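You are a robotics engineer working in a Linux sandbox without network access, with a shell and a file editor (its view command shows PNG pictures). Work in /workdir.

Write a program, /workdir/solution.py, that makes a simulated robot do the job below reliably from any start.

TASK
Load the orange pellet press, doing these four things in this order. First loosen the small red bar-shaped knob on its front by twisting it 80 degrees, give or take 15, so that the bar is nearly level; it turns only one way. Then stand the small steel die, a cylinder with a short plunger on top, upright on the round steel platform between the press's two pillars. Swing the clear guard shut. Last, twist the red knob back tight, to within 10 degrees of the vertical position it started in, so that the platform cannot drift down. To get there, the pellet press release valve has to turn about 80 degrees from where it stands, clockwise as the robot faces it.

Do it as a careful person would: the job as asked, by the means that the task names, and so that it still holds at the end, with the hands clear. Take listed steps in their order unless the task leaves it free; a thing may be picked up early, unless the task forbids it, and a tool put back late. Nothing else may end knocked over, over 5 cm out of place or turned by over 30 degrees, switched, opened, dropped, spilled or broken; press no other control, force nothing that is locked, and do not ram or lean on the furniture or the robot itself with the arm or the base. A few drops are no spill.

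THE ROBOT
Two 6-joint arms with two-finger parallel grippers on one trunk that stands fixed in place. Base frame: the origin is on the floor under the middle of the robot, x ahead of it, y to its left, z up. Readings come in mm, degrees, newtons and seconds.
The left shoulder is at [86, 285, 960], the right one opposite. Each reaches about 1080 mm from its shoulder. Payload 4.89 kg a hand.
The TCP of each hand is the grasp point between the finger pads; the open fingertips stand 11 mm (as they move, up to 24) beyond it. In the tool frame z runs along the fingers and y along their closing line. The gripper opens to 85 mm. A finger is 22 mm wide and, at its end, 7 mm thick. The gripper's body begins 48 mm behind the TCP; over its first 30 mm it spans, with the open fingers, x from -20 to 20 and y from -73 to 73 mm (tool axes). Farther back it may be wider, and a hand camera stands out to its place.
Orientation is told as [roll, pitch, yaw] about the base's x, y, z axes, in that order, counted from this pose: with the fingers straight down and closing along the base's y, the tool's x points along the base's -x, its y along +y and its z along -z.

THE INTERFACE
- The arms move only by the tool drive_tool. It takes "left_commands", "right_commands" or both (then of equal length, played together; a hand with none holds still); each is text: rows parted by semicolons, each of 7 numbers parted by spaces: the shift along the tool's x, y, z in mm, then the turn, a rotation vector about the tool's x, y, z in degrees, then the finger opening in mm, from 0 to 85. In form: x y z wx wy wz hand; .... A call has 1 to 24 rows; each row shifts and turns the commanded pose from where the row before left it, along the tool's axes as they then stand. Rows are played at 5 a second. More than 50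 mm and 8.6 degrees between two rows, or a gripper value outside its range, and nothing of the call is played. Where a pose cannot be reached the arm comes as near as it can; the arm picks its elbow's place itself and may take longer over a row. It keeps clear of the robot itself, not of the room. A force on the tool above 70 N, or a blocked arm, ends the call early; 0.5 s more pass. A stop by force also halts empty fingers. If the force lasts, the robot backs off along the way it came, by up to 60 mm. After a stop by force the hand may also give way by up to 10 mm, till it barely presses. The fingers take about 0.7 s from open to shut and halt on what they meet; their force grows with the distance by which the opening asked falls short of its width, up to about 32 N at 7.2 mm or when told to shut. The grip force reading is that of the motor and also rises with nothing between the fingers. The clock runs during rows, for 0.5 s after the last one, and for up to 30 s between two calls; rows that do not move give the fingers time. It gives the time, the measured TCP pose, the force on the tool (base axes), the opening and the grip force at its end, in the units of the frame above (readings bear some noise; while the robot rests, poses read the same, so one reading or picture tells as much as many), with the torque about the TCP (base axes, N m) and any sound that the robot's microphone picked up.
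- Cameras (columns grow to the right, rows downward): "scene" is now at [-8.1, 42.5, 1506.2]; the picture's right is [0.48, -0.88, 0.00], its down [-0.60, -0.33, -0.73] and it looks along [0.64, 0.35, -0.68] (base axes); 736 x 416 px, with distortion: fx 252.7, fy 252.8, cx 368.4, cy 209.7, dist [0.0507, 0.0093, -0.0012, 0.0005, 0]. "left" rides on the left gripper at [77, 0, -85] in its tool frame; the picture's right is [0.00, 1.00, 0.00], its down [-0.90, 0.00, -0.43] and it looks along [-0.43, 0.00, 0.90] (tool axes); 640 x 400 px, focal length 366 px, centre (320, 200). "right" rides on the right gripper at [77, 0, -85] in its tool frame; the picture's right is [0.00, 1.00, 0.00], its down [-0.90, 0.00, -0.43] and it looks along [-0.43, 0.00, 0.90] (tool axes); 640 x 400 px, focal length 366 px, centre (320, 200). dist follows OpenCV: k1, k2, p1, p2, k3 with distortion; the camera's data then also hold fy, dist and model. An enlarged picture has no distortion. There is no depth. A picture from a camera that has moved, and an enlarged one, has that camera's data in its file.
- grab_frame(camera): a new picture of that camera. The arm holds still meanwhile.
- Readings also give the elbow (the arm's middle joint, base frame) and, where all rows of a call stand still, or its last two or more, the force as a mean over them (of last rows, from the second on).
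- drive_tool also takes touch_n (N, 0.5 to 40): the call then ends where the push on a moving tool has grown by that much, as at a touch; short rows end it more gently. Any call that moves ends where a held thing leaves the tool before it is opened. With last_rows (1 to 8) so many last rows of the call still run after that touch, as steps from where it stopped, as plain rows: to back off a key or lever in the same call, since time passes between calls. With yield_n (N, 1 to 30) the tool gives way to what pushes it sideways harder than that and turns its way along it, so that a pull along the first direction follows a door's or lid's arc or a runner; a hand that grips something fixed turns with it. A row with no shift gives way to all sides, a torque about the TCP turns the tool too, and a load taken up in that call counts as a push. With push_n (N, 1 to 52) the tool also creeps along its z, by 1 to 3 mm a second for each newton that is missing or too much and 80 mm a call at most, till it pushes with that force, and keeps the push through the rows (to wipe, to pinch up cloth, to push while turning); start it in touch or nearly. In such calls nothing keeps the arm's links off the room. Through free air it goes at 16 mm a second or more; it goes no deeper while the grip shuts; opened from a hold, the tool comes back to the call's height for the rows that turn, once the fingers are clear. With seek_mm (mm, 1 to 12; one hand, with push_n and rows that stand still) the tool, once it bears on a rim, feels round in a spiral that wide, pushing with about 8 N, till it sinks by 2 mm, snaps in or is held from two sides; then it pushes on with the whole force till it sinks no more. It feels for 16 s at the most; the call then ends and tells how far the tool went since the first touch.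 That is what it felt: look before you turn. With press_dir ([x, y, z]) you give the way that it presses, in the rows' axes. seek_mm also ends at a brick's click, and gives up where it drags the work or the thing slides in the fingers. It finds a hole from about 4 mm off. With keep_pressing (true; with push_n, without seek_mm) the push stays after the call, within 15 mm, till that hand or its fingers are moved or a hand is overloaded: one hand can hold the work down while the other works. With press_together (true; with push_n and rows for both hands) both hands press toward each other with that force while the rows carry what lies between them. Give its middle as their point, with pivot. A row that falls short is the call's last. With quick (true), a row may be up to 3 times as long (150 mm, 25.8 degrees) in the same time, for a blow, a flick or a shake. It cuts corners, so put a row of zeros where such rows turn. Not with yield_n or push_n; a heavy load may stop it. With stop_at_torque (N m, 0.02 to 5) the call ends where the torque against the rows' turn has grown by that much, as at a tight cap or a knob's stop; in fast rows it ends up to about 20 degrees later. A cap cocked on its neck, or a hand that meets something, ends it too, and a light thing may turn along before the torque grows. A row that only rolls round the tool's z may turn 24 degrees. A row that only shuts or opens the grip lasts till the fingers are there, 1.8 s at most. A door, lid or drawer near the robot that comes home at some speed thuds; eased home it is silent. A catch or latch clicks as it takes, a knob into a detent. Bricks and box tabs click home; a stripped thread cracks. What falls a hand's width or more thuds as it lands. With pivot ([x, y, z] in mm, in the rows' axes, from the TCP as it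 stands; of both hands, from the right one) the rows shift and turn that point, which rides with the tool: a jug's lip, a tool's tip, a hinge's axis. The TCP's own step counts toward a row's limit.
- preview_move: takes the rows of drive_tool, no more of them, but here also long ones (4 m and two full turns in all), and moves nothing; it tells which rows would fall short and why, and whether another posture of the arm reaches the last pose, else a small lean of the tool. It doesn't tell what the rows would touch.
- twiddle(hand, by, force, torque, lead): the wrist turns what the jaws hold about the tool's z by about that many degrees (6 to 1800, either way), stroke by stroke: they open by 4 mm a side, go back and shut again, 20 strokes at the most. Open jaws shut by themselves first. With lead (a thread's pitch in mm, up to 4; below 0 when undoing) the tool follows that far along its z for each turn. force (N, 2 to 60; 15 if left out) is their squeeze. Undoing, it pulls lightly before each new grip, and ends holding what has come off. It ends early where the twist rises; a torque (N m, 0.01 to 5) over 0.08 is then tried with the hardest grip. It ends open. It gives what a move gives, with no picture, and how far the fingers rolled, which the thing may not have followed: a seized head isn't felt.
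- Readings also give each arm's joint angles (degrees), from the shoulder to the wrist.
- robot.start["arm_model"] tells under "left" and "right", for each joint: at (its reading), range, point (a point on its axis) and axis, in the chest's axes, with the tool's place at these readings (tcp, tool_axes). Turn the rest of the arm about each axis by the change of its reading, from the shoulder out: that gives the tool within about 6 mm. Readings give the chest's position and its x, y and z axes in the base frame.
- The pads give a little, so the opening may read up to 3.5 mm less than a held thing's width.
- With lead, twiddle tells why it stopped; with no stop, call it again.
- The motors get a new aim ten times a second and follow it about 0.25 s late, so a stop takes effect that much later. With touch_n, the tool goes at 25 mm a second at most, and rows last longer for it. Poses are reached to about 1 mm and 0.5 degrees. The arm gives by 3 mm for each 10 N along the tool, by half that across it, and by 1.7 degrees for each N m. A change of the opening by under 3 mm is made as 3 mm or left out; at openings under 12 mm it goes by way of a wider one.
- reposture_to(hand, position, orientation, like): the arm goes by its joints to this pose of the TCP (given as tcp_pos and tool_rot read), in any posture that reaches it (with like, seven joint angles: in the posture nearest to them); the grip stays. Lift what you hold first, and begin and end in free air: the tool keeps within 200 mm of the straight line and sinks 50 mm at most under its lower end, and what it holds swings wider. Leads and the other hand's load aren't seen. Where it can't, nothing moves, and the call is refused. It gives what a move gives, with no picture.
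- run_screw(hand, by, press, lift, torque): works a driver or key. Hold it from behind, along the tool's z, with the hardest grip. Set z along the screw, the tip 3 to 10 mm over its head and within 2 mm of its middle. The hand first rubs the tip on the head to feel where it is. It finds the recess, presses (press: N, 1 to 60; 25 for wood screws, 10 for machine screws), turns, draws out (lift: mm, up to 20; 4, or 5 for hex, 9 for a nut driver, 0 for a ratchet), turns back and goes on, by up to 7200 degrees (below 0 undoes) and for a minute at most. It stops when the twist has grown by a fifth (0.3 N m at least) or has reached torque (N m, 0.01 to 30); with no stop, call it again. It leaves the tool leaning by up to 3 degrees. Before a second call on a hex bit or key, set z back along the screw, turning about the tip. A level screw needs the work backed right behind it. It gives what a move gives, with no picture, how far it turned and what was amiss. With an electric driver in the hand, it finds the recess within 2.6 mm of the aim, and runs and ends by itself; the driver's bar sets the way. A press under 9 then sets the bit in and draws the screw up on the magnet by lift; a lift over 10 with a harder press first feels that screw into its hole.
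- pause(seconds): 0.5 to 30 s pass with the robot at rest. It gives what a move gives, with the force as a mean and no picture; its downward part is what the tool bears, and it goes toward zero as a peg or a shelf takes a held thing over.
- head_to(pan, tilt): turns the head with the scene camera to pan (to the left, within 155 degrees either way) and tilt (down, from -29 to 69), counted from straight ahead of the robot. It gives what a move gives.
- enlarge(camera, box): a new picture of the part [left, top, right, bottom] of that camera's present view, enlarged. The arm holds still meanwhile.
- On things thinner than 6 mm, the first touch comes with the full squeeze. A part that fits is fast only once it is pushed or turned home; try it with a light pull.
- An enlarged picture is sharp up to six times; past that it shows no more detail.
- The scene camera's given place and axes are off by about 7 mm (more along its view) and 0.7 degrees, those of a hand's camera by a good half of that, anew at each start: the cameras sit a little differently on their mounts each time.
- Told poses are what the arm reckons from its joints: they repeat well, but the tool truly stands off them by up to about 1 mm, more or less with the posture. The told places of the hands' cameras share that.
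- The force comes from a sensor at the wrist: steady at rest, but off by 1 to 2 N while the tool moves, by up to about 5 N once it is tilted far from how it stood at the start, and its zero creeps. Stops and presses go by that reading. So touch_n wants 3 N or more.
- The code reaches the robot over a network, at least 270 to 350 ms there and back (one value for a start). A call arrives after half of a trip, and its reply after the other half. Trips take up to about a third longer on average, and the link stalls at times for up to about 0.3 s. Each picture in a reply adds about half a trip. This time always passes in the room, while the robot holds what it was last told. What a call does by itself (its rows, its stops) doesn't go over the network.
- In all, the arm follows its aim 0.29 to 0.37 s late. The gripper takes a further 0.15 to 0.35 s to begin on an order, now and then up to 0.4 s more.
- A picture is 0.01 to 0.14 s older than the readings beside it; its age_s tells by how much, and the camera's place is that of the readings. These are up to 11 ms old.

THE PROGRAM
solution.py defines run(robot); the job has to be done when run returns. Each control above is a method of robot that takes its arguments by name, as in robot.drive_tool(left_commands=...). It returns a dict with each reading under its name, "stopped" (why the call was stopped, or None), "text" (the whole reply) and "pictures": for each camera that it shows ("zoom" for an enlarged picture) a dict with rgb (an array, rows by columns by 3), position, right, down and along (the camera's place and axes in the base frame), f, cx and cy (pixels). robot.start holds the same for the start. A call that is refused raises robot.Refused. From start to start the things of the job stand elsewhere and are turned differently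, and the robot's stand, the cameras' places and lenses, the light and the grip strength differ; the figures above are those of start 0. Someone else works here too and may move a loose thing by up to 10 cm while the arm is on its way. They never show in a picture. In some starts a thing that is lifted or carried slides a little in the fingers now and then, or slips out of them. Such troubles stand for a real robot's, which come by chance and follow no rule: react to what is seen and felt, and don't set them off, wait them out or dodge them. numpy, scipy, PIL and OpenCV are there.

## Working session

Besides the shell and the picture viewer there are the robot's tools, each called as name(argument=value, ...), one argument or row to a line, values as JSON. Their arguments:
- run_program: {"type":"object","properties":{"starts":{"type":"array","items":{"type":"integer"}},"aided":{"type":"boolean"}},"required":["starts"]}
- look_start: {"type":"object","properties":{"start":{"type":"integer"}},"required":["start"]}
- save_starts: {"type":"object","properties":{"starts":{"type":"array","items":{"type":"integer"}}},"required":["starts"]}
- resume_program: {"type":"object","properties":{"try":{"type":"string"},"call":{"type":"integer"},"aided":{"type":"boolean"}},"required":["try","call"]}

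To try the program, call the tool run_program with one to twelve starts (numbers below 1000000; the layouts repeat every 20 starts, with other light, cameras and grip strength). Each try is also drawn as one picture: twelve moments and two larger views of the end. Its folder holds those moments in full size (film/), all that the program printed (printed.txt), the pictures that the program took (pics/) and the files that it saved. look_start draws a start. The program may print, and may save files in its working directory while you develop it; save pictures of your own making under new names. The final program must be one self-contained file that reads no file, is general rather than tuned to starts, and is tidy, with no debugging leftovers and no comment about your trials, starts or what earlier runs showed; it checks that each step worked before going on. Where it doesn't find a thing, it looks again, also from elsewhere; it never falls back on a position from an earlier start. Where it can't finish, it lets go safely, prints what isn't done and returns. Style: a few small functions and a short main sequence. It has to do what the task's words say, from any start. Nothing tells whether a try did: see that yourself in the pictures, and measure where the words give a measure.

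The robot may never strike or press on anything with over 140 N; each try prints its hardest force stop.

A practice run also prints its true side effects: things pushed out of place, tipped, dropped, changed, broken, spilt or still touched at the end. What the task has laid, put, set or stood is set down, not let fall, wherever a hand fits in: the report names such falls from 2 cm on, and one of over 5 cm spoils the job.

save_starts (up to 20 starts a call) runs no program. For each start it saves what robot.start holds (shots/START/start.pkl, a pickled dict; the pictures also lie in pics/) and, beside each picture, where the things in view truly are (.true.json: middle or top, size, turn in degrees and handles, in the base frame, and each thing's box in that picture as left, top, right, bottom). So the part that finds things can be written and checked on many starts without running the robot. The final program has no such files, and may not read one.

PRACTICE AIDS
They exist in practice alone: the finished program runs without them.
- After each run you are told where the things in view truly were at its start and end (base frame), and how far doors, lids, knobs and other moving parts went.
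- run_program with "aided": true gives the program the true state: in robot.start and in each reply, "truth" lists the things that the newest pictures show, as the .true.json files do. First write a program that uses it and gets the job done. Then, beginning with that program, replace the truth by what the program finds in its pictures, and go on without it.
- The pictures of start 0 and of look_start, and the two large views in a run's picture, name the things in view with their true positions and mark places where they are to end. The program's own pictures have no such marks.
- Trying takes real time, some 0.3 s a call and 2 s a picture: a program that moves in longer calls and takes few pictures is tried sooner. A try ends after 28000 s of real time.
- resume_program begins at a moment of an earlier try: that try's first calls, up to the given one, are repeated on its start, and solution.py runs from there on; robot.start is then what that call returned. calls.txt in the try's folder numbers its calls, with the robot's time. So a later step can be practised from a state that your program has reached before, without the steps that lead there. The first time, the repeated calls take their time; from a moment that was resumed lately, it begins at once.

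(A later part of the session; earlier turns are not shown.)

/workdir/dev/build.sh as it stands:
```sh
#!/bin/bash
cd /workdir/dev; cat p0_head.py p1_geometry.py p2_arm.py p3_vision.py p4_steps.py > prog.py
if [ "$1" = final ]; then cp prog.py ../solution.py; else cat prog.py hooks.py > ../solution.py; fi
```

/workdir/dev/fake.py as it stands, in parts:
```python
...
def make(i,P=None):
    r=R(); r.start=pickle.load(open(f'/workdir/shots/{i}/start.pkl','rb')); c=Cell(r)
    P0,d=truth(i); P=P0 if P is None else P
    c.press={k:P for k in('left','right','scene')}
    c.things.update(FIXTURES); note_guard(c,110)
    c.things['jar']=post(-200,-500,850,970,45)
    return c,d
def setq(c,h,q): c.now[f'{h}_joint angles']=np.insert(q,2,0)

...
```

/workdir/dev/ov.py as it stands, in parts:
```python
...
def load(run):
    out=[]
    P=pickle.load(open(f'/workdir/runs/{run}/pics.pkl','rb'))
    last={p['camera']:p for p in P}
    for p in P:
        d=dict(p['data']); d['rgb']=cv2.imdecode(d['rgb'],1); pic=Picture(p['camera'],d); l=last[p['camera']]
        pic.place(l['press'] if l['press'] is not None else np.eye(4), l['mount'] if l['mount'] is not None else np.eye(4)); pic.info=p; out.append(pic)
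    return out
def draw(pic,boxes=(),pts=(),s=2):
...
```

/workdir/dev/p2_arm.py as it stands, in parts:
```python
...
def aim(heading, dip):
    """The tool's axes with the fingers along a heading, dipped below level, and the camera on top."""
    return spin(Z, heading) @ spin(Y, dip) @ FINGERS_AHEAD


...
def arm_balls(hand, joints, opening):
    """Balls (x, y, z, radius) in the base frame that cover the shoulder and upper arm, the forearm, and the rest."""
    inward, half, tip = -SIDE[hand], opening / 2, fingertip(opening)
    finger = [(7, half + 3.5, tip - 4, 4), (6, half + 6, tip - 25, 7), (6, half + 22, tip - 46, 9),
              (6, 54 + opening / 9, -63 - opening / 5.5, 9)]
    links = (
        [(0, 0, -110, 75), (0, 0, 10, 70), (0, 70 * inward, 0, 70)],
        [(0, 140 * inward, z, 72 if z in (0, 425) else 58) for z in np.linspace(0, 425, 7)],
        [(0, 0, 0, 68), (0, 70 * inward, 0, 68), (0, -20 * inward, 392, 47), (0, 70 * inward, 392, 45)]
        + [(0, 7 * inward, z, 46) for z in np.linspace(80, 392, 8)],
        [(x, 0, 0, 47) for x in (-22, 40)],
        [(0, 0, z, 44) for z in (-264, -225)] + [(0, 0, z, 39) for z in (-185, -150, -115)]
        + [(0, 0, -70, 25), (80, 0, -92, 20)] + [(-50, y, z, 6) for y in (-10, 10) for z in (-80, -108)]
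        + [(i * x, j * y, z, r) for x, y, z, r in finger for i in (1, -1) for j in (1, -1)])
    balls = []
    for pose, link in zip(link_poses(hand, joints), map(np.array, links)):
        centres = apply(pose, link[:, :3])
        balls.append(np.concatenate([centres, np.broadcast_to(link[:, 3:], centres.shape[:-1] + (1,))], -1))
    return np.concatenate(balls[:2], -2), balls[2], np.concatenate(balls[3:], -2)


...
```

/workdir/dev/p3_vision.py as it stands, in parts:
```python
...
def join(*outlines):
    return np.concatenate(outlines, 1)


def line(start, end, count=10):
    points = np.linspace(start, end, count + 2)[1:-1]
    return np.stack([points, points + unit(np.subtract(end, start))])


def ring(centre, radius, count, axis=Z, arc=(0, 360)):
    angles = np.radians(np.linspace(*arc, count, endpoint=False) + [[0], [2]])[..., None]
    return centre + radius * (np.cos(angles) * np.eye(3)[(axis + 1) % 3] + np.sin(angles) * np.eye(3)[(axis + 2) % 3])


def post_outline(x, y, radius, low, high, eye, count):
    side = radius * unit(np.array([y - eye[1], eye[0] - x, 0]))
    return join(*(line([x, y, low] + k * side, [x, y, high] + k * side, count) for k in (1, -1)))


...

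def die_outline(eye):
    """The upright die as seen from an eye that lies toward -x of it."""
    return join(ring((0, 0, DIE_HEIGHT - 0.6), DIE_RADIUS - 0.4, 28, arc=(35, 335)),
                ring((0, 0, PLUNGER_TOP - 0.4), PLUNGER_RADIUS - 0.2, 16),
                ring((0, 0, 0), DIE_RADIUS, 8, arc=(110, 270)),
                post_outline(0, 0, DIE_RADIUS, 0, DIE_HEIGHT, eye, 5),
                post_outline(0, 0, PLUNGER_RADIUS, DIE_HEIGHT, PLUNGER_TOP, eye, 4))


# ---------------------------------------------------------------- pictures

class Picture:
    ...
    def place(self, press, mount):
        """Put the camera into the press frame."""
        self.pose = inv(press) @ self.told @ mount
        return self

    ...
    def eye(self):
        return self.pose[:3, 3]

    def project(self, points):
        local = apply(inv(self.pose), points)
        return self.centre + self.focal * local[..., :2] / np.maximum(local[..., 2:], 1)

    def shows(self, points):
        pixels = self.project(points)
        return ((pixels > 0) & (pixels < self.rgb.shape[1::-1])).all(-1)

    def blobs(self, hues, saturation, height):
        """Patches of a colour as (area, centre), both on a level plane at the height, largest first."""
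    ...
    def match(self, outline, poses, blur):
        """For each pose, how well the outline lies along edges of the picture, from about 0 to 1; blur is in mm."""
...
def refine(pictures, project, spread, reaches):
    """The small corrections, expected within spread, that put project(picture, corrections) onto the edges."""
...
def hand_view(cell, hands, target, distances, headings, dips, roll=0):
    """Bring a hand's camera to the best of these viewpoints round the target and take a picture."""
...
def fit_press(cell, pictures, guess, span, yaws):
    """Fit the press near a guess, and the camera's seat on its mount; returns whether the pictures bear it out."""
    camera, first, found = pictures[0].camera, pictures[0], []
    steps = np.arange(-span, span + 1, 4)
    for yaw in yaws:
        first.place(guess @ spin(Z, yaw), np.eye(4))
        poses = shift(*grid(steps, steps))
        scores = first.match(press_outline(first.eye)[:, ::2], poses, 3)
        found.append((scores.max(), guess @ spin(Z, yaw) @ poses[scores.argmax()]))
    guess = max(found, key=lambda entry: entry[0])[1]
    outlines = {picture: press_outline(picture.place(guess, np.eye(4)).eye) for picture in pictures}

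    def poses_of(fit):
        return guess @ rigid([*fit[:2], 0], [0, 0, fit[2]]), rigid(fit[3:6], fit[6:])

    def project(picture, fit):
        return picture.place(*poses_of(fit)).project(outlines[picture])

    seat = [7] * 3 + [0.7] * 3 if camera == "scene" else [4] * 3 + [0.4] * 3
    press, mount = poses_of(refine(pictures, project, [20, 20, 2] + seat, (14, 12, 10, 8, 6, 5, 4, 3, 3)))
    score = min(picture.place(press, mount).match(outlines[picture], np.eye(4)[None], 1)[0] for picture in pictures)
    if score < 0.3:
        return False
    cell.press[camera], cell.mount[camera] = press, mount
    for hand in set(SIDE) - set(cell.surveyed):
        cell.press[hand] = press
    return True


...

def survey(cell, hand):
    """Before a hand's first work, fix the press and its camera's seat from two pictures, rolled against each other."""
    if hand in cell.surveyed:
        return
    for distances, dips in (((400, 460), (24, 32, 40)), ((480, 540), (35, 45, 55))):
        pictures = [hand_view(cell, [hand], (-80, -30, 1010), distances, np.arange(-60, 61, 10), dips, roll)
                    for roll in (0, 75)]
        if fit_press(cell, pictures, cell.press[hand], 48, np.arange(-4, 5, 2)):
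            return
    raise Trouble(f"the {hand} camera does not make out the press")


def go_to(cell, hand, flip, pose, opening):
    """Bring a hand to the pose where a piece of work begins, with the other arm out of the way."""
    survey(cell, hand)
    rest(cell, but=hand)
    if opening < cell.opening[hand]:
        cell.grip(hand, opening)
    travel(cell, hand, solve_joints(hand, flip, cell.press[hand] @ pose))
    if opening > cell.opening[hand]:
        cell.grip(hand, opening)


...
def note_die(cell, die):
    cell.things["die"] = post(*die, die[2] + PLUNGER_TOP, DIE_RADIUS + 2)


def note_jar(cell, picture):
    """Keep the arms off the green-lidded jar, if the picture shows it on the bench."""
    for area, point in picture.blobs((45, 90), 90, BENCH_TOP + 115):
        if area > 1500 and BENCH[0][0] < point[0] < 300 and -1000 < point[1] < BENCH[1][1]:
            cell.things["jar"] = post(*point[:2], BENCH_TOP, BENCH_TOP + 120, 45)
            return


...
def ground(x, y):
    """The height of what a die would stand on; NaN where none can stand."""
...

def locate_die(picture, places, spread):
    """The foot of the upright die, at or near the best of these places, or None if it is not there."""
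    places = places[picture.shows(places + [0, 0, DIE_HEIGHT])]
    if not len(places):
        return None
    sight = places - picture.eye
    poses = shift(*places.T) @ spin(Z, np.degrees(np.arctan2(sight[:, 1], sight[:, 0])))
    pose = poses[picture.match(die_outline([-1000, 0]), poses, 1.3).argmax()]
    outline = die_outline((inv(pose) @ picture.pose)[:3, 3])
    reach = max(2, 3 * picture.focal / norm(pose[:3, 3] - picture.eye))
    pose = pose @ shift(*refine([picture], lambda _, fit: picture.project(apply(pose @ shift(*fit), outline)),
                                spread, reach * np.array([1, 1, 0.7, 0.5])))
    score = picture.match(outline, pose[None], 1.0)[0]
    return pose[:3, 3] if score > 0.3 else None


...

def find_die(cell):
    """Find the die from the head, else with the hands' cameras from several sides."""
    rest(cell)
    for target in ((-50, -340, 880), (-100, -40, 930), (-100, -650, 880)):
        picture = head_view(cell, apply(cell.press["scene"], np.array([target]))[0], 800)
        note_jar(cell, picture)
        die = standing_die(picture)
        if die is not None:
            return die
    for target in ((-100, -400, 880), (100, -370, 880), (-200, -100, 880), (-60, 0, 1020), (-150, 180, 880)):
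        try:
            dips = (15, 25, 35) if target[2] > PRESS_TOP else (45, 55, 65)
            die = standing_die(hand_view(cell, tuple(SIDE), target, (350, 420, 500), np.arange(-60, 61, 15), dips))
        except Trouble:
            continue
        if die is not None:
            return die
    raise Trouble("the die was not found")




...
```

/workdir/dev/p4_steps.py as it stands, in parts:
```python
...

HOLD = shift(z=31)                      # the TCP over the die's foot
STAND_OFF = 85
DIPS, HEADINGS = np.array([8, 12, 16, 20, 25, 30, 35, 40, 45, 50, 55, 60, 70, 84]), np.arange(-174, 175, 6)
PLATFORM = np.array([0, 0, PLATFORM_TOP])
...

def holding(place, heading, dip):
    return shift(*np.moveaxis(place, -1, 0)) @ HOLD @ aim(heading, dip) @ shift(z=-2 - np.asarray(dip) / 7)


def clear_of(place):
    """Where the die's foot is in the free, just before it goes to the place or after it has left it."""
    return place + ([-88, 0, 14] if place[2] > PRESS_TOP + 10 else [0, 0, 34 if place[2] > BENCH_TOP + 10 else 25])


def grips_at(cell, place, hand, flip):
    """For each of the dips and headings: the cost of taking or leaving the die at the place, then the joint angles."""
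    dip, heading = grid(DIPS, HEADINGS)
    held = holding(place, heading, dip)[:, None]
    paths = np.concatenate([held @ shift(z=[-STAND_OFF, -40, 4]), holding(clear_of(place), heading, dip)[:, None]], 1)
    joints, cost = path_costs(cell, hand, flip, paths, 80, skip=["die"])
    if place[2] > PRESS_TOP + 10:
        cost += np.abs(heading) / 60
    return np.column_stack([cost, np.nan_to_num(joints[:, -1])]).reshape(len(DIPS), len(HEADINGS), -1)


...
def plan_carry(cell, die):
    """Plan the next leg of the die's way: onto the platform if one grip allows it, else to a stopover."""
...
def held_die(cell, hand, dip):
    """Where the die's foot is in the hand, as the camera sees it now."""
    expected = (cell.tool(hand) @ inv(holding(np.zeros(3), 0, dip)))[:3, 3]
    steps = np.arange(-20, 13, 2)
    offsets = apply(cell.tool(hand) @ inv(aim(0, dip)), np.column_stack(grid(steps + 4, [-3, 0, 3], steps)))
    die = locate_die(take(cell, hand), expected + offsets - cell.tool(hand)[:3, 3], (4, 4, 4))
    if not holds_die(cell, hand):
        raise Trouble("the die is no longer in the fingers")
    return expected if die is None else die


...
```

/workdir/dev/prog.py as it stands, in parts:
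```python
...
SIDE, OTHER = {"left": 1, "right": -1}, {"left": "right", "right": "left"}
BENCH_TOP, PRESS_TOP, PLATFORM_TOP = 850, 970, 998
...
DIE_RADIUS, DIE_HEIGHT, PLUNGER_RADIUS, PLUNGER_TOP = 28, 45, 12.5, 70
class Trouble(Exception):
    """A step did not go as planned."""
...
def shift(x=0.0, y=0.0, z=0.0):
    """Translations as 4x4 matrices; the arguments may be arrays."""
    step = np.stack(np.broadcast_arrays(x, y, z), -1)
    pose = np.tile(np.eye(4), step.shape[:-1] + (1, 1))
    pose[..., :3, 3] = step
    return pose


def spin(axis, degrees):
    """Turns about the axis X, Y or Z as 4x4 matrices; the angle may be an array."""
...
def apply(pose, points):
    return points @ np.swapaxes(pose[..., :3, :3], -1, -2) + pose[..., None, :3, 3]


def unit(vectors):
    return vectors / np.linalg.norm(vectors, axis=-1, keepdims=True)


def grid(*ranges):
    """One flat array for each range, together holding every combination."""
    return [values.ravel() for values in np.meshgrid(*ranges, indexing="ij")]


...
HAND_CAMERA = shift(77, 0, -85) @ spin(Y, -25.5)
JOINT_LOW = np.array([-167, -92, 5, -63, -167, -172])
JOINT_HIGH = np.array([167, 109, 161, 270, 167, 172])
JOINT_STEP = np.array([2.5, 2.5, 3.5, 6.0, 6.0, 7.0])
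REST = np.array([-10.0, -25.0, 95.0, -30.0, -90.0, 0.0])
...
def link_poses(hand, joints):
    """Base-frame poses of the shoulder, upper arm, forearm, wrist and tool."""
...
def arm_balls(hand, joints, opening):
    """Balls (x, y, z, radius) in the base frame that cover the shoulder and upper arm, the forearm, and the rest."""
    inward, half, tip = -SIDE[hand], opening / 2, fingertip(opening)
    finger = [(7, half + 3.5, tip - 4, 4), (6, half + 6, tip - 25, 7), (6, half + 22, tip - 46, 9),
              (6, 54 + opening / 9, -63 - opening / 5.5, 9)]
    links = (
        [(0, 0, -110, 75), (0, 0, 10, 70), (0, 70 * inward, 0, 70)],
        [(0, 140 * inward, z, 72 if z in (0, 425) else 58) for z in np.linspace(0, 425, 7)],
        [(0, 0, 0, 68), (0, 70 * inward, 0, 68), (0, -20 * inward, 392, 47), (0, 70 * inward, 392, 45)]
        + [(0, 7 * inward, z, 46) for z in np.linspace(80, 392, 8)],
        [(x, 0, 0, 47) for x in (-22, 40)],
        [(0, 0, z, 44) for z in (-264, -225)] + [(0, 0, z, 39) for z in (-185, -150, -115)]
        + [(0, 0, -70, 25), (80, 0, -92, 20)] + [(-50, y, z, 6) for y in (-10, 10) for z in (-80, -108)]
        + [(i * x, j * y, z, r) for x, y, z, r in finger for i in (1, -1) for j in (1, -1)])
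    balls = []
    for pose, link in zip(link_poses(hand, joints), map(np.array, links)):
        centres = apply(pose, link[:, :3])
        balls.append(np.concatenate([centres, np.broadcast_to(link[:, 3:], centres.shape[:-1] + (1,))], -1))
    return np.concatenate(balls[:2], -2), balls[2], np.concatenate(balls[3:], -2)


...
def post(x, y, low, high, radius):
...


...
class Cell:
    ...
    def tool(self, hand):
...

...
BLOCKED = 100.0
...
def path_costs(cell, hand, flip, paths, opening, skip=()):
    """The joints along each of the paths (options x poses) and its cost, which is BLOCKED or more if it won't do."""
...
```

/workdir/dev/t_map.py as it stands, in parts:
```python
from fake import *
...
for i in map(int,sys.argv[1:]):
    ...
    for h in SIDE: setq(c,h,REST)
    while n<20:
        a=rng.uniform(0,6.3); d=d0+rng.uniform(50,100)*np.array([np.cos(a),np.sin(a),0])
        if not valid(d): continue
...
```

View /workdir/runs/017_start204/film.png

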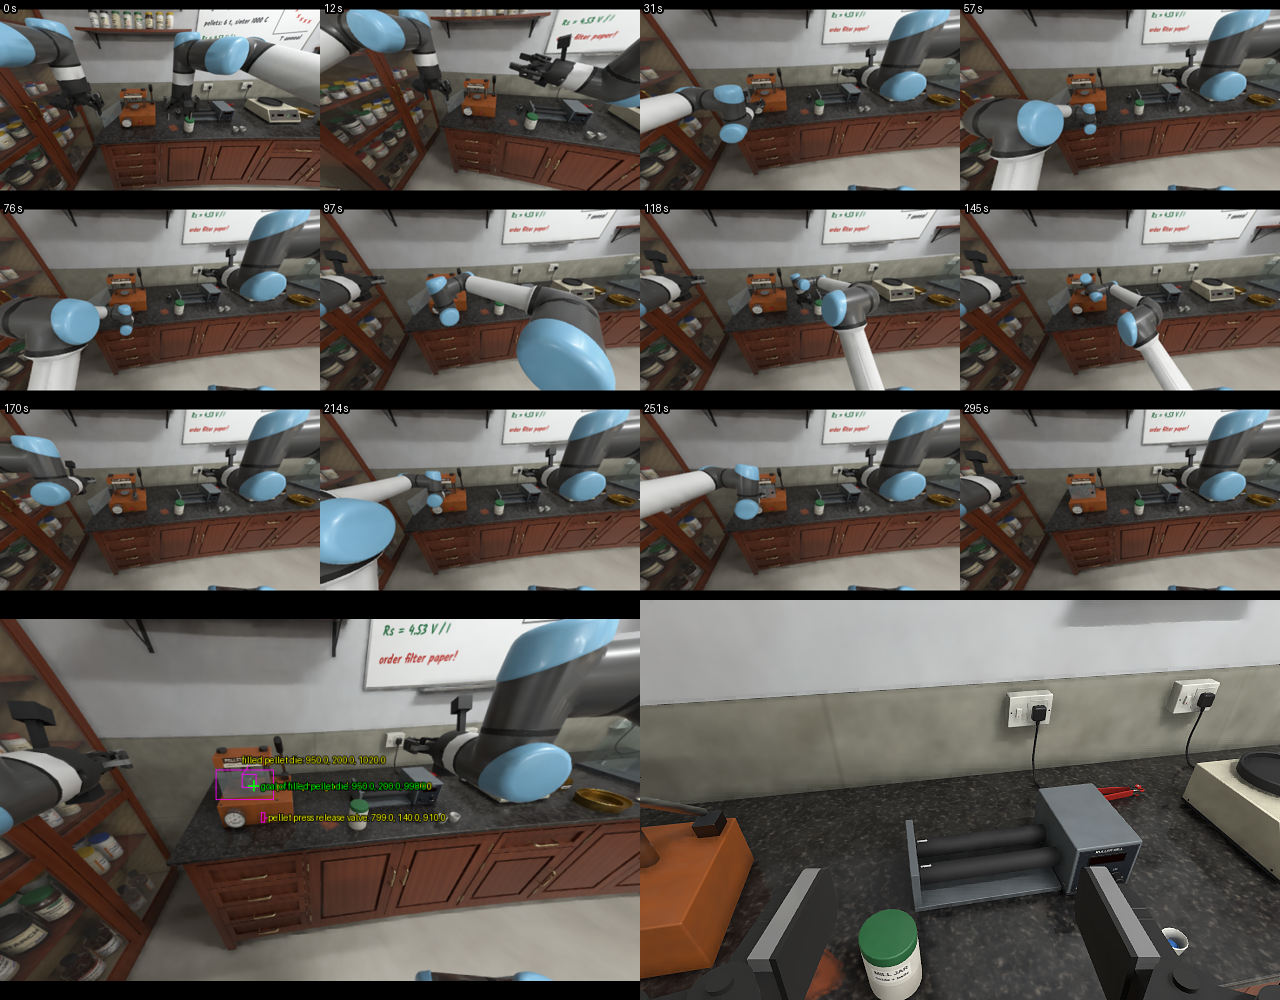

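```bash
cd /workdir/dev; export OMP_NUM_THREADS=1; python - <<'E'
s=open('p2_arm.py').read()
s=s.replace('[(0, 7 * inward, z, 46) for z in np.linspace(80, 392, 8)]','[(0, 7 * inward, z, 42) for z in np.linspace(80, 392, 13)]')
s=s.replace('JOINT_LOW = np.array([-167, -92, 5, -63, -167, -172])','JOINT_LOW = np.array([-167, -92, 4, -63, -167, -173])').replace('JOINT_HIGH = np.array([167, 109, 161, 270, 167, 172])','JOINT_HIGH = np.array([167, 109, 161, 270, 167, 173])')
open('p2_arm.py','w').write(s)
s=open('p3_vision.py').read()
s=s.replace('''    side = radius * unit(np.array([y - eye[1], eye[0] - x, 0]))
    return join(*(line([x, y, low] + k * side, [x, y, high] + k * side, count) for k in (1, -1)))
''','''    toward = np.array([eye[0] - x, eye[1] - y, 0])
    turns = spin(Z, np.degrees(np.arccos(radius / norm(toward))) * np.array([1, -1]))
    sides = apply(turns, radius * unit(toward)[None])[:, 0]
    return join(*(line([x, y, low] + side, [x, y, high] + side, count) for side in sides))
''')
a=s.index('def die_outline('); b=s.index('# ---------------------------------------------------------------- pictures')
s=s[:a]+'''def die_outline(away):
    """The upright die as seen by an eye that is so far away along -x; from overhead only its rims show."""
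    rims = join(ring((0, 0, DIE_HEIGHT - 0.6), DIE_RADIUS - 0.4, 28, arc=(35, 335)),
                ring((0, 0, PLUNGER_TOP - 0.4), PLUNGER_RADIUS - 0.2, 16))
    if away < 1.4 * DIE_RADIUS:
        return rims
    half = 0.8 * np.degrees(np.arccos(DIE_RADIUS / away))
    return join(rims, ring((0, 0, 0), DIE_RADIUS, 8, arc=(180 - half, 180 + half * 9 / 7)),
                post_outline(0, 0, DIE_RADIUS, 0, DIE_HEIGHT, (-away, 0), 5),
                post_outline(0, 0, PLUNGER_RADIUS, DIE_HEIGHT, PLUNGER_TOP, (-away, 0), 4))


'''+s[b:]
a=s.index('def locate_die('); b=s.index('def find_die(')
s=s[:a]+'''def locate_die(picture, places):
    """The foot of the upright die, at or near the best of these places, or None if it is not there."""
    places = places[picture.shows(places + [0, 0, DIE_HEIGHT])]
    if not len(places):
        return None
    dx, dy, _ = (places - picture.eye).T
    poses = shift(*places.T) @ spin(Z, np.degrees(np.arctan2(dy, dx)))
    away, scores = np.array([0, 55, 100, 400])[np.digitize(np.hypot(dx, dy), (40, 75, 180))], np.zeros(len(places))
    for distance in set(away):
        scores[away == distance] = picture.match(die_outline(distance), poses[away == distance], 1.3)
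    best = scores.argmax()
    pose, outline = poses[best], die_outline(np.hypot(dx, dy)[best])
    reach = max(2, 3 * picture.focal / norm(places[best] - picture.eye))
    pose = pose @ shift(*refine([picture], lambda _, fit: picture.project(apply(pose @ shift(*fit), outline)),
                                (4, 4, 4), reach * np.array([1, 1, 0.7, 0.5])))
    return pose[:3, 3] if picture.match(outline, pose[None], 1.0)[0] > 0.36 else None


def standing_die(picture, around=(0, -300), span=600):
    """The foot of the die where it stands on the bench or the press, or None."""
    steps = np.arange(-span, span + 1, 2.5)
    x, y = grid(around[0] + steps, around[1] + steps)
    places = np.column_stack([x, y, ground(x, y)])
    foot = locate_die(picture, places[np.isfinite(places[:, 2])])
    if foot is None:
        return None
    level = min((BENCH_TOP, PRESS_TOP, PLATFORM_TOP), key=lambda height: abs(height - foot[2]))
    along = picture.pose[:3, 2]
    return foot + along * (level - foot[2]) / along[2]


'''+s[b:]
s=s.replace('picture.blobs((45, 90), 90, BENCH_TOP + 115)','picture.blobs((45, 90), 90, BENCH_TOP + 108)')
a=s.index('def survey('); b=s.index('def go_to(')
s=s[:a]+'''def survey(cell, hand):
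    """Before a hand's first work, fix the press and its camera's seat from a high, a low and a rolled picture."""
    if hand in cell.surveyed:
        return
    for distances in ((400, 460), (480, 540)):
        pictures = [hand_view(cell, [hand], (-80, -30, 1010), distances, np.arange(-60, 61, 10), dips, roll)
                    for dips, roll in (((48, 54, 60), 0), ((18, 24, 30), 0), ((24, 32, 40), 75))]
        if fit_press(cell, pictures[::-1], cell.press[hand], 48, np.arange(-4, 5, 2)):
            return
    raise Trouble(f"the {hand} camera does not make out the press")


'''+s[b:]
s=s.replace('seat = [7] * 3 + [0.7] * 3 if camera == "scene" else [4] * 3 + [0.4] * 3','seat = np.array([6, 6, 11, 0.7, 0.7, 0.7]) * (1 if camera == "scene" else 0.6)').replace('[20, 20, 2] + seat','[20, 20, 2, *seat]')
open('p3_vision.py','w').write(s)
s=open('p4_steps.py').read()
s=s.replace('cell.tool(hand)[:3, 3], (4, 4, 4))','cell.tool(hand)[:3, 3])')
s=s.replace('HOLD = shift(z=31) ','HOLD = shift(z=33) ')
s=s.replace('np.array([8, 12, 16, 20, 25, 30, 35, 40, 45, 50, 55, 60, 70, 84])','np.array([8, 12, 16, 20, 25, 30, 36, 42, 46, 49, 52, 56, 62, 72, 84])')
s=s.replace('''    held = holding(place, heading, dip)[:, None]
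    paths = np.concatenate([held @ shift(z=[-STAND_OFF, -40, 4]), holding(clear_of(place), heading, dip)[:, None]], 1)
    joints, cost = path_costs(cell, hand, flip, paths, 80, skip=["die"])
    if place[2] > PRESS_TOP + 10:
        cost += np.abs(heading) / 60
''','''    held = holding(place, heading, dip)[:, None]
    paths = np.concatenate([held @ shift(z=[-STAND_OFF, -40, 0]), holding(clear_of(place), heading, dip)[:, None]], 1)
    joints, cost = path_costs(cell, hand, flip, paths, 80, skip=["die"])
    if place[2] == PLATFORM_TOP:
        cost += np.abs(heading) / 60 + BLOCKED * (dip > 16)
''')
open('p4_steps.py','w').write(s)
E
./build.sh; cat > t_die.py <<'E'
import sys,os,glob
from ov import *
import prog
_m=Picture.match; last=[0]
def m(s,o,p,b): r=_m(s,o,p,b); last[0]=r.max(); return r
Picture.match=m
for run in sys.argv[1:]:
    run=os.path.basename(run); P=load(run); out=[]
    for k,p in enumerate(P[:24]):
        w=p.info['where']
        if not ({'find_die','move_die','pick_up'}&set(w)) or 'held_die' in w or 'survey' in w: continue
        if p.camera=='scene': d=standing_die(p)
        else: n=p.info['now']; c=apply(inv(p.info['press']),np.array([n[p.camera+'_tcp_pos']]))[0]; d=standing_die(p,c,180)
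        t=f"{k}{p.camera[0]} {None if d is None else d[:2].round().astype(int).tolist()} {last[0]:.2f}"
        if not out or out[-1].split(' ',1)[1]!=t.split(' ',1)[1]: out.append(t)
    print(run,'; '.join(out))
E
python t_die.py ../runs/01[57]*
```

```text
015_start0 5s [65, -278] 0.65; 8r [65, -277] 0.76; 9r [64, -276] 0.78; 10r [35, -293] 0.62; 11r [37, -295] 0.64; 12r [36, -295] 0.75; 13r [-110, -305] 0.54; 14l [-111, -305] 0.72; 15l [-111, -305] 0.75; 18l [-2, 0] 0.57
015_start1 5s [-76, -473] 0.77
015_start101 
015_start16 5s [-40, -268] 0.78; 6l [-40, -267] 0.76; 7l [-41, -267] 0.81; 9l [-89, -101] 0.62; 10l [-88, -101] 0.75; 11l [-88, -101] 0.72; 14l [0, 0] 0.58
015_start2 5s [-97, -480] 0.66; 8r [-96, -478] 0.76; 9r [-96, -478] 0.82; 11r [-88, -100] 0.67; 12r [-89, -100] 0.75; 13r [-90, -101] 0.69; 16r [-3, 1] 0.61
015_start9 5s [-112, -336] 0.76; 6l [-111, -336] 0.73; 7l [-112, -336] 0.74; 9l [-88, -101] 0.63; 10l [-89, -100] 0.77; 11l [-89, -101] 0.70; 14l [-1, 0] 0.58
017_start204 2s [38, -454] 0.78; 10r [41, -450] 0.78; 11r [41, -450] 0.74; 13r [-88, -100] 0.69; 14l [-75, -17] 0.56; 15l [-76, -18] 0.72; 16l [-76, -18] 0.73; 19l [0, 0] 0.64
017_start205 2s [101, -271] 0.67; 6s [101, -271] 0.66; 7s [101, -271] 0.67; 8s [101, -271] 0.66; 10s [101, -271] 0.67; 12s [101, -271] 0.66; 13s [101, -271] 0.67; 15s [101, -271] 0.66; 17s [101, -271] 0.67; 19s [101, -271] 0.66; 20s [100, -271] 0.67
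017_start206 2s [-56, -344] 0.81; 7l [-53, -340] 0.77; 8l [-53, -340] 0.72; 10l [-88, -100] 0.68; 11l [-88, -101] 0.74; 12l [-89, -100] 0.69; 15l [-2, 0] 0.60
017_start207 2s [18, -262] 0.73; 6s [18, -262] 0.72; 9r [-34, -252] 0.68; 10r [-33, -253] 0.72; 11r [-34, -253] 0.83; 13r [-90, -157] 0.68; 14l [-89, -155] 0.77; 15l [-90, -155] 0.74; 18l [-1, 0] 0.62
017_start208 2s [-111, -373] 0.78; 7l [-110, -375] 0.73; 8l [-110, -375] 0.74; 10l [-88, -100] 0.71; 11l [-89, -100] 0.73; 12l [-89, -100] 0.71; 15l [-2, 0] 0.60
017_start221 2s [-75, -470] 0.76; 6s [-75, -469] 0.78; 7l [-74, -472] 0.74; 8l [-74, -471] 0.76; 9l [-74, -472] 0.74; 11l [-74, -471] 0.73; 12l [-74, -472] 0.74; 13l [-74, -472] 0.73; 14l [-74, -471] 0.73; 15l [-74, -472] 0.74; 16l [-75, -472] 0.73; 17l [-74, -471] 0.75; 18l [-74, -472] 0.74; 19l [-74, -472] 0.73; 20l [-74, -471] 0.78; 21l [-74, -471] 0.74; 22l [-74, -471] 0.75; 23l [-74, -471] 0.79
```

```bash
cd /workdir/dev; export OMP_NUM_THREADS=1; cat > /tmp/t.py <<'E'
import sys,os,glob; sys.path.insert(0,'/workdir/dev')
from ov import *
_m=Picture.match; last=[0]
def m(s,o,p,b): r=_m(s,o,p,b); last[0]=r.max(); return r
Picture.match=m
for run in sys.argv[1:]:
    run=os.path.basename(run); P=load(run); out=[]; held=[]
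    for k,p in enumerate(P[:19]):
        w=p.info['where']
        if not ({'find_die','move_die','pick_up','held_die'}&set(w)) or 'survey' in w: continue
        if p.camera=='scene': c=(0,-300); span=600
        else: n=p.info['now']; c=apply(inv(p.info['press']),np.array([n[p.camera+'_tcp_pos']]))[0]; span=180
        if 'held_die' in w: continue
        d=standing_die(p,c,span)
        if d is None: continue
        st=np.arange(-span,span+1,2.5); x,y=grid(c[0]+st,c[1]+st); pl=np.column_stack([x,y,ground(x,y)]); pl=pl[np.isfinite(pl[:,2])]
        px=p.project(pl+[0,0,45]); rad=p.focal*60/norm(d-p.eye); pl=pl[norm(px-p.project(d[None]+[0,0,45]),axis=1)>rad]
        locate_die(p,pl); out.append(f'{p.camera[0]}{last[0]:.2f}')
    print(run,' '.join(out))
E
python /tmp/t.py ../runs/01[57]*; grep -h -B1 held_die ../runs/01[57]*/log.txt | grep locate | awk '{print $(NF-2)}' | sort | tr '\n' ' '
```

```text
015_start0 s0.23 r0.14 r0.19 r0.19 r0.18 r0.18 r0.22 l0.17 l0.13 l0.22
015_start1 s0.25
015_start101 
015_start16 s0.25 l0.16 l0.12 l0.34 l0.18 l0.22 l0.19
015_start2 s0.24 r0.28 r0.23 r0.32 r0.21 r0.19 r0.17
015_start9 s0.27 l0.32 l0.14 l0.36 l0.13 l0.15 l0.17
017_start204 s0.27 s0.27 r0.22 r0.18 r0.23 l0.18 l0.17 l0.16
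017_start205 s0.29 s0.28 s0.28 s0.28 s0.29 s0.29 s0.29 s0.28 s0.29 s0.29 s0.29 s0.29 s0.29 s0.28
017_start206 s0.28 s0.26 l0.29 l0.18 l0.29 l0.16 l0.22 l0.16
017_start207 s0.21 s0.21 r0.14 r0.17 r0.10 r0.25 l0.29 l0.25 l0.18
017_start208 s0.29 s0.29 l0.32 l0.20 l0.27 l0.18 l0.18 l0.16
017_start221 s0.27 s0.26 l0.19 l0.35 l0.31 l0.30 l0.33 l0.26 l0.27 l0.25 l0.29 l0.29 l0.35 l0.27
0.39 0.42 0.43 0.45 0.46 0.48 0.55 0.55 0.58 0.60 0.61 0.61 0.61 0.65 0.66 0.66 0.66 0.66 0.67 0.67 0.68 0.69 0.69 
```

```bash
cd /workdir/dev; export OMP_NUM_THREADS=1; sed -i 's/while n<20/while n<10/' t_map.py; cat > /tmp/t2.py <<'E'
import sys; sys.path.insert(0,'/workdir/dev')
from fake import *
c,d0=make(5); rng=np.random.default_rng(0); P=c.press['left']
for h in SIDE: setq(c,h,REST)
for k in range(10):
    c.press['right']=P@shift(*rng.normal(0,5,2))@spin(Z,rng.normal(0,.3)); c.things['jar']=post(*rng.normal((-200,-500),4),850,970,45); d=d0+[*rng.normal(0,2,2),0]; note_die(c,d); t=time.time()
    g=grips_at(c,d,'right',1)[...,0]
    try: r=plan_carry(c,d); print((g<100).sum(),g.min().round(1),r[:5],round(time.time()-t,1))
    except Trouble: print('fail',(g<100).sum(),g.min())
E
python /tmp/t2.py
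```

```text
6 3.2 ('right', 1, np.int64(52), np.float64(30.0), array([-88,  10, 970])) 2.8
8 2.1 ('right', 1, np.int64(52), np.float64(36.0), array([-88,  10, 970])) 2.6
10 1.9 ('right', 1, np.int64(52), np.float64(36.0), array([-88,  10, 970])) 2.7
4 3.3 ('right', 1, np.int64(52), np.float64(24.0), array([-88,  10, 970])) 2.3
7 2.3 ('right', 1, np.int64(52), np.float64(36.0), array([-88,  10, 970])) 2.8
7 2.6 ('right', 1, np.int64(52), np.float64(36.0), array([-88,  10, 970])) 2.1
fail 0 110.69838342727844
6 3.1 ('right', 1, np.int64(49), np.float64(36.0), array([-88,  10, 970])) 10.3
7 2.7 ('right', 1, np.int64(52), np.float64(30.0), array([-88,  10, 970])) 5.9
8 2.2 ('right', 1, np.int64(52), np.float64(30.0), array([-88,  10, 970])) 5.4
```

```bash
cd /workdir/dev; export OMP_NUM_THREADS=1; cat > /tmp/t.py <<'E'
import sys; sys.path.insert(0,'/workdir/dev')
from ov import *
import pickle
st=pickle.load(open('/workdir/shots/1/start.pkl','rb')); d=st['pictures']['scene']; print({k:v for k,v in d.items() if k!='rgb'})
K=np.array([[d['f'],0,d['cx']-.5],[0,d['fy'],d['cy']-.5],[0,0,1]]); rgb=cv2.undistort(d['rgb'],K,np.array(d['dist']))
p=Picture('scene',{**d,'rgb':rgb}); pts=[]
for h in SIDE:
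    q=np.delete(st[f'{h}_joint angles'],2); fore=link_poses(h,q)[2]; inward=-SIDE[h]
    eye=(inv(fore)@p.pose)[:3,3]
    for r in (30,38,46): pts+=list(apply(fore,post_outline(0,7*inward,r,60,392,eye,12)[0]))
cv2.imwrite('/tmp/show.png',draw(p,pts=pts))
E
python /tmp/t.py
```

```text
{'position': array([ -37.7,   84.4, 1526.6]), 'right': array([ 0.9, -0.5,  0. ]), 'down': array([-0.3, -0.4, -0.9]), 'along': array([ 0.4,  0.7, -0.5]), 'f': 292.8, 'cx': 368.4, 'cy': 209.7, 'fy': 292.9, 'dist': array([ 0.1,  0. , -0. ,  0. ,  0. ]), 'model': 'radial', 'age_s': 0.019}
```

View /tmp/show.png

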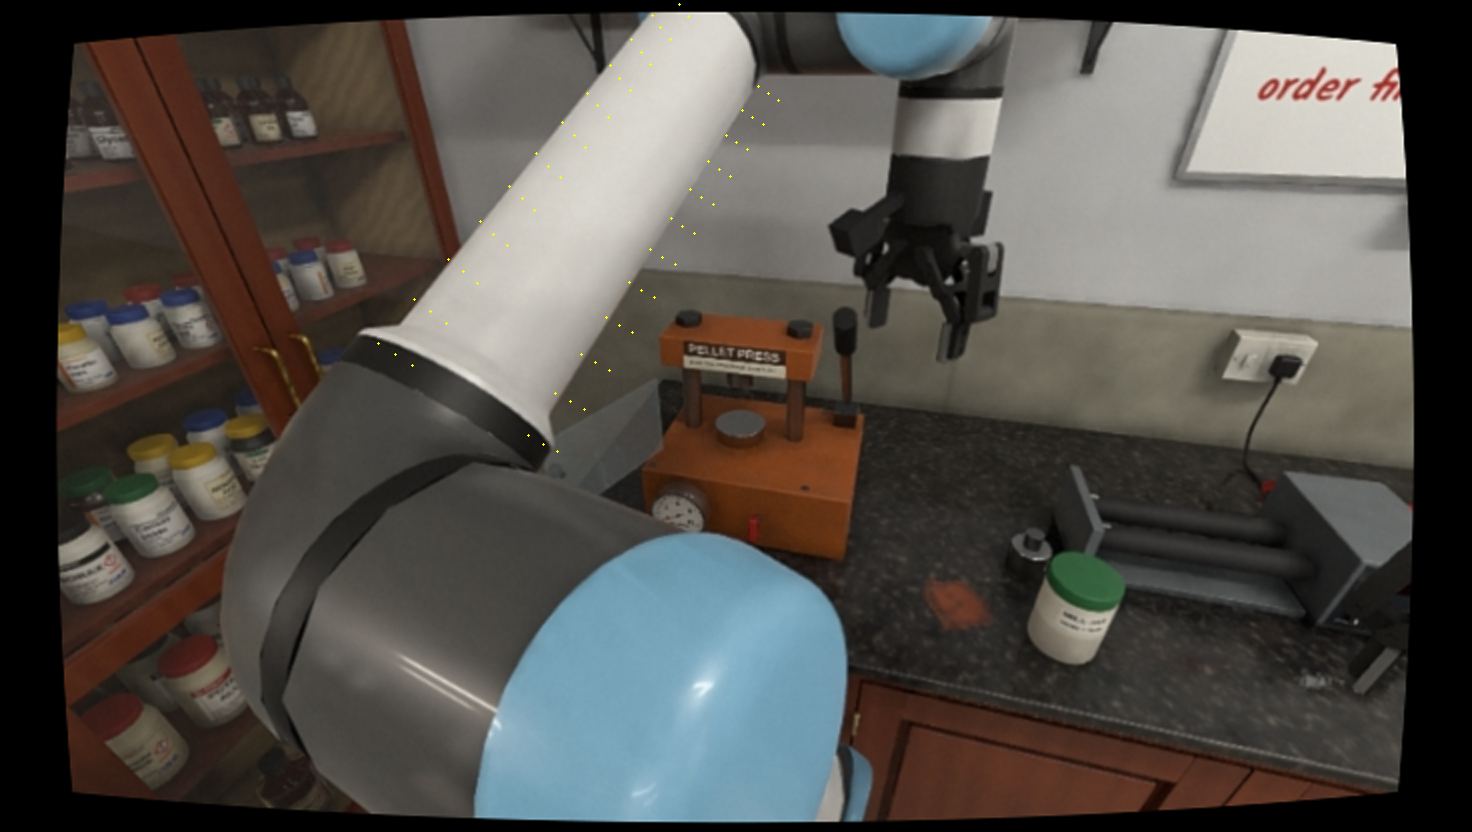

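```bash
cd /workdir/dev; export OMP_NUM_THREADS=1; python - <<'E'
s=open('p2_arm.py').read()
s=s.replace('[(0, 0, 0, 68), (0, 70 * inward, 0, 68), (0, -20','[(0, 0, 0, 68), (0, 70 * inward, 0, 68), (0, 0, 60, 55), (0, -20')
open('p2_arm.py','w').write(s)
s=open('p3_vision.py').read()
s=s.replace('1.0)[0] > 0.36 else','1.0)[0] > 0.41 else')
open('p3_vision.py','w').write(s)
s=open('p4_steps.py').read()
import re
s=re.sub(r'HOLD = shift.*\n','',s)
s=s.replace('''def holding(place, heading, dip):
    return shift(*np.moveaxis(place, -1, 0)) @ HOLD @ aim(heading, dip) @ shift(z=-2 - np.asarray(dip) / 7)
''','''def holding(place, heading, dip):
    """Tool poses that hold the die by its body, above its middle, when its foot is at the place."""
    height = 31 + 6 * np.sin(np.radians(2 * dip))
    return shift(*np.moveaxis(place, -1, 0)) @ shift(z=height) @ aim(heading, dip) @ shift(z=-2 - dip / 7)
''')
open('p4_steps.py','w').write(s)
E
./build.sh; python /tmp/t2.py
```

```text
7 2.7 ('right', 1, np.int64(49), np.float64(36.0), array([-88,  10, 970])) 2.6
9 1.8 ('right', 1, np.int64(49), np.float64(42.0), array([-88,  10, 970])) 2.3
11 1.6 ('right', 1, np.int64(49), np.float64(42.0), array([-88,  10, 970])) 3.5
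4 2.8 ('right', 1, np.int64(49), np.float64(30.0), array([-88,  10, 970])) 3.0
8 1.9 ('right', 1, np.int64(49), np.float64(42.0), array([-88,  10, 970])) 4.3
9 2.1 ('right', 1, np.int64(49), np.float64(42.0), array([-88,  10, 970])) 2.4
1 6.7 ('right', 1, np.int64(49), np.float64(24.0), array([-88,  10, 970])) 2.3
7 2.6 ('right', 1, np.int64(49), np.float64(36.0), array([-88,  10, 970])) 2.6
8 2.3 ('right', 1, np.int64(49), np.float64(36.0), array([-88,  10, 970])) 4.2
10 1.8 ('right', 1, np.int64(49), np.float64(42.0), array([-88,  10, 970])) 2.4
```

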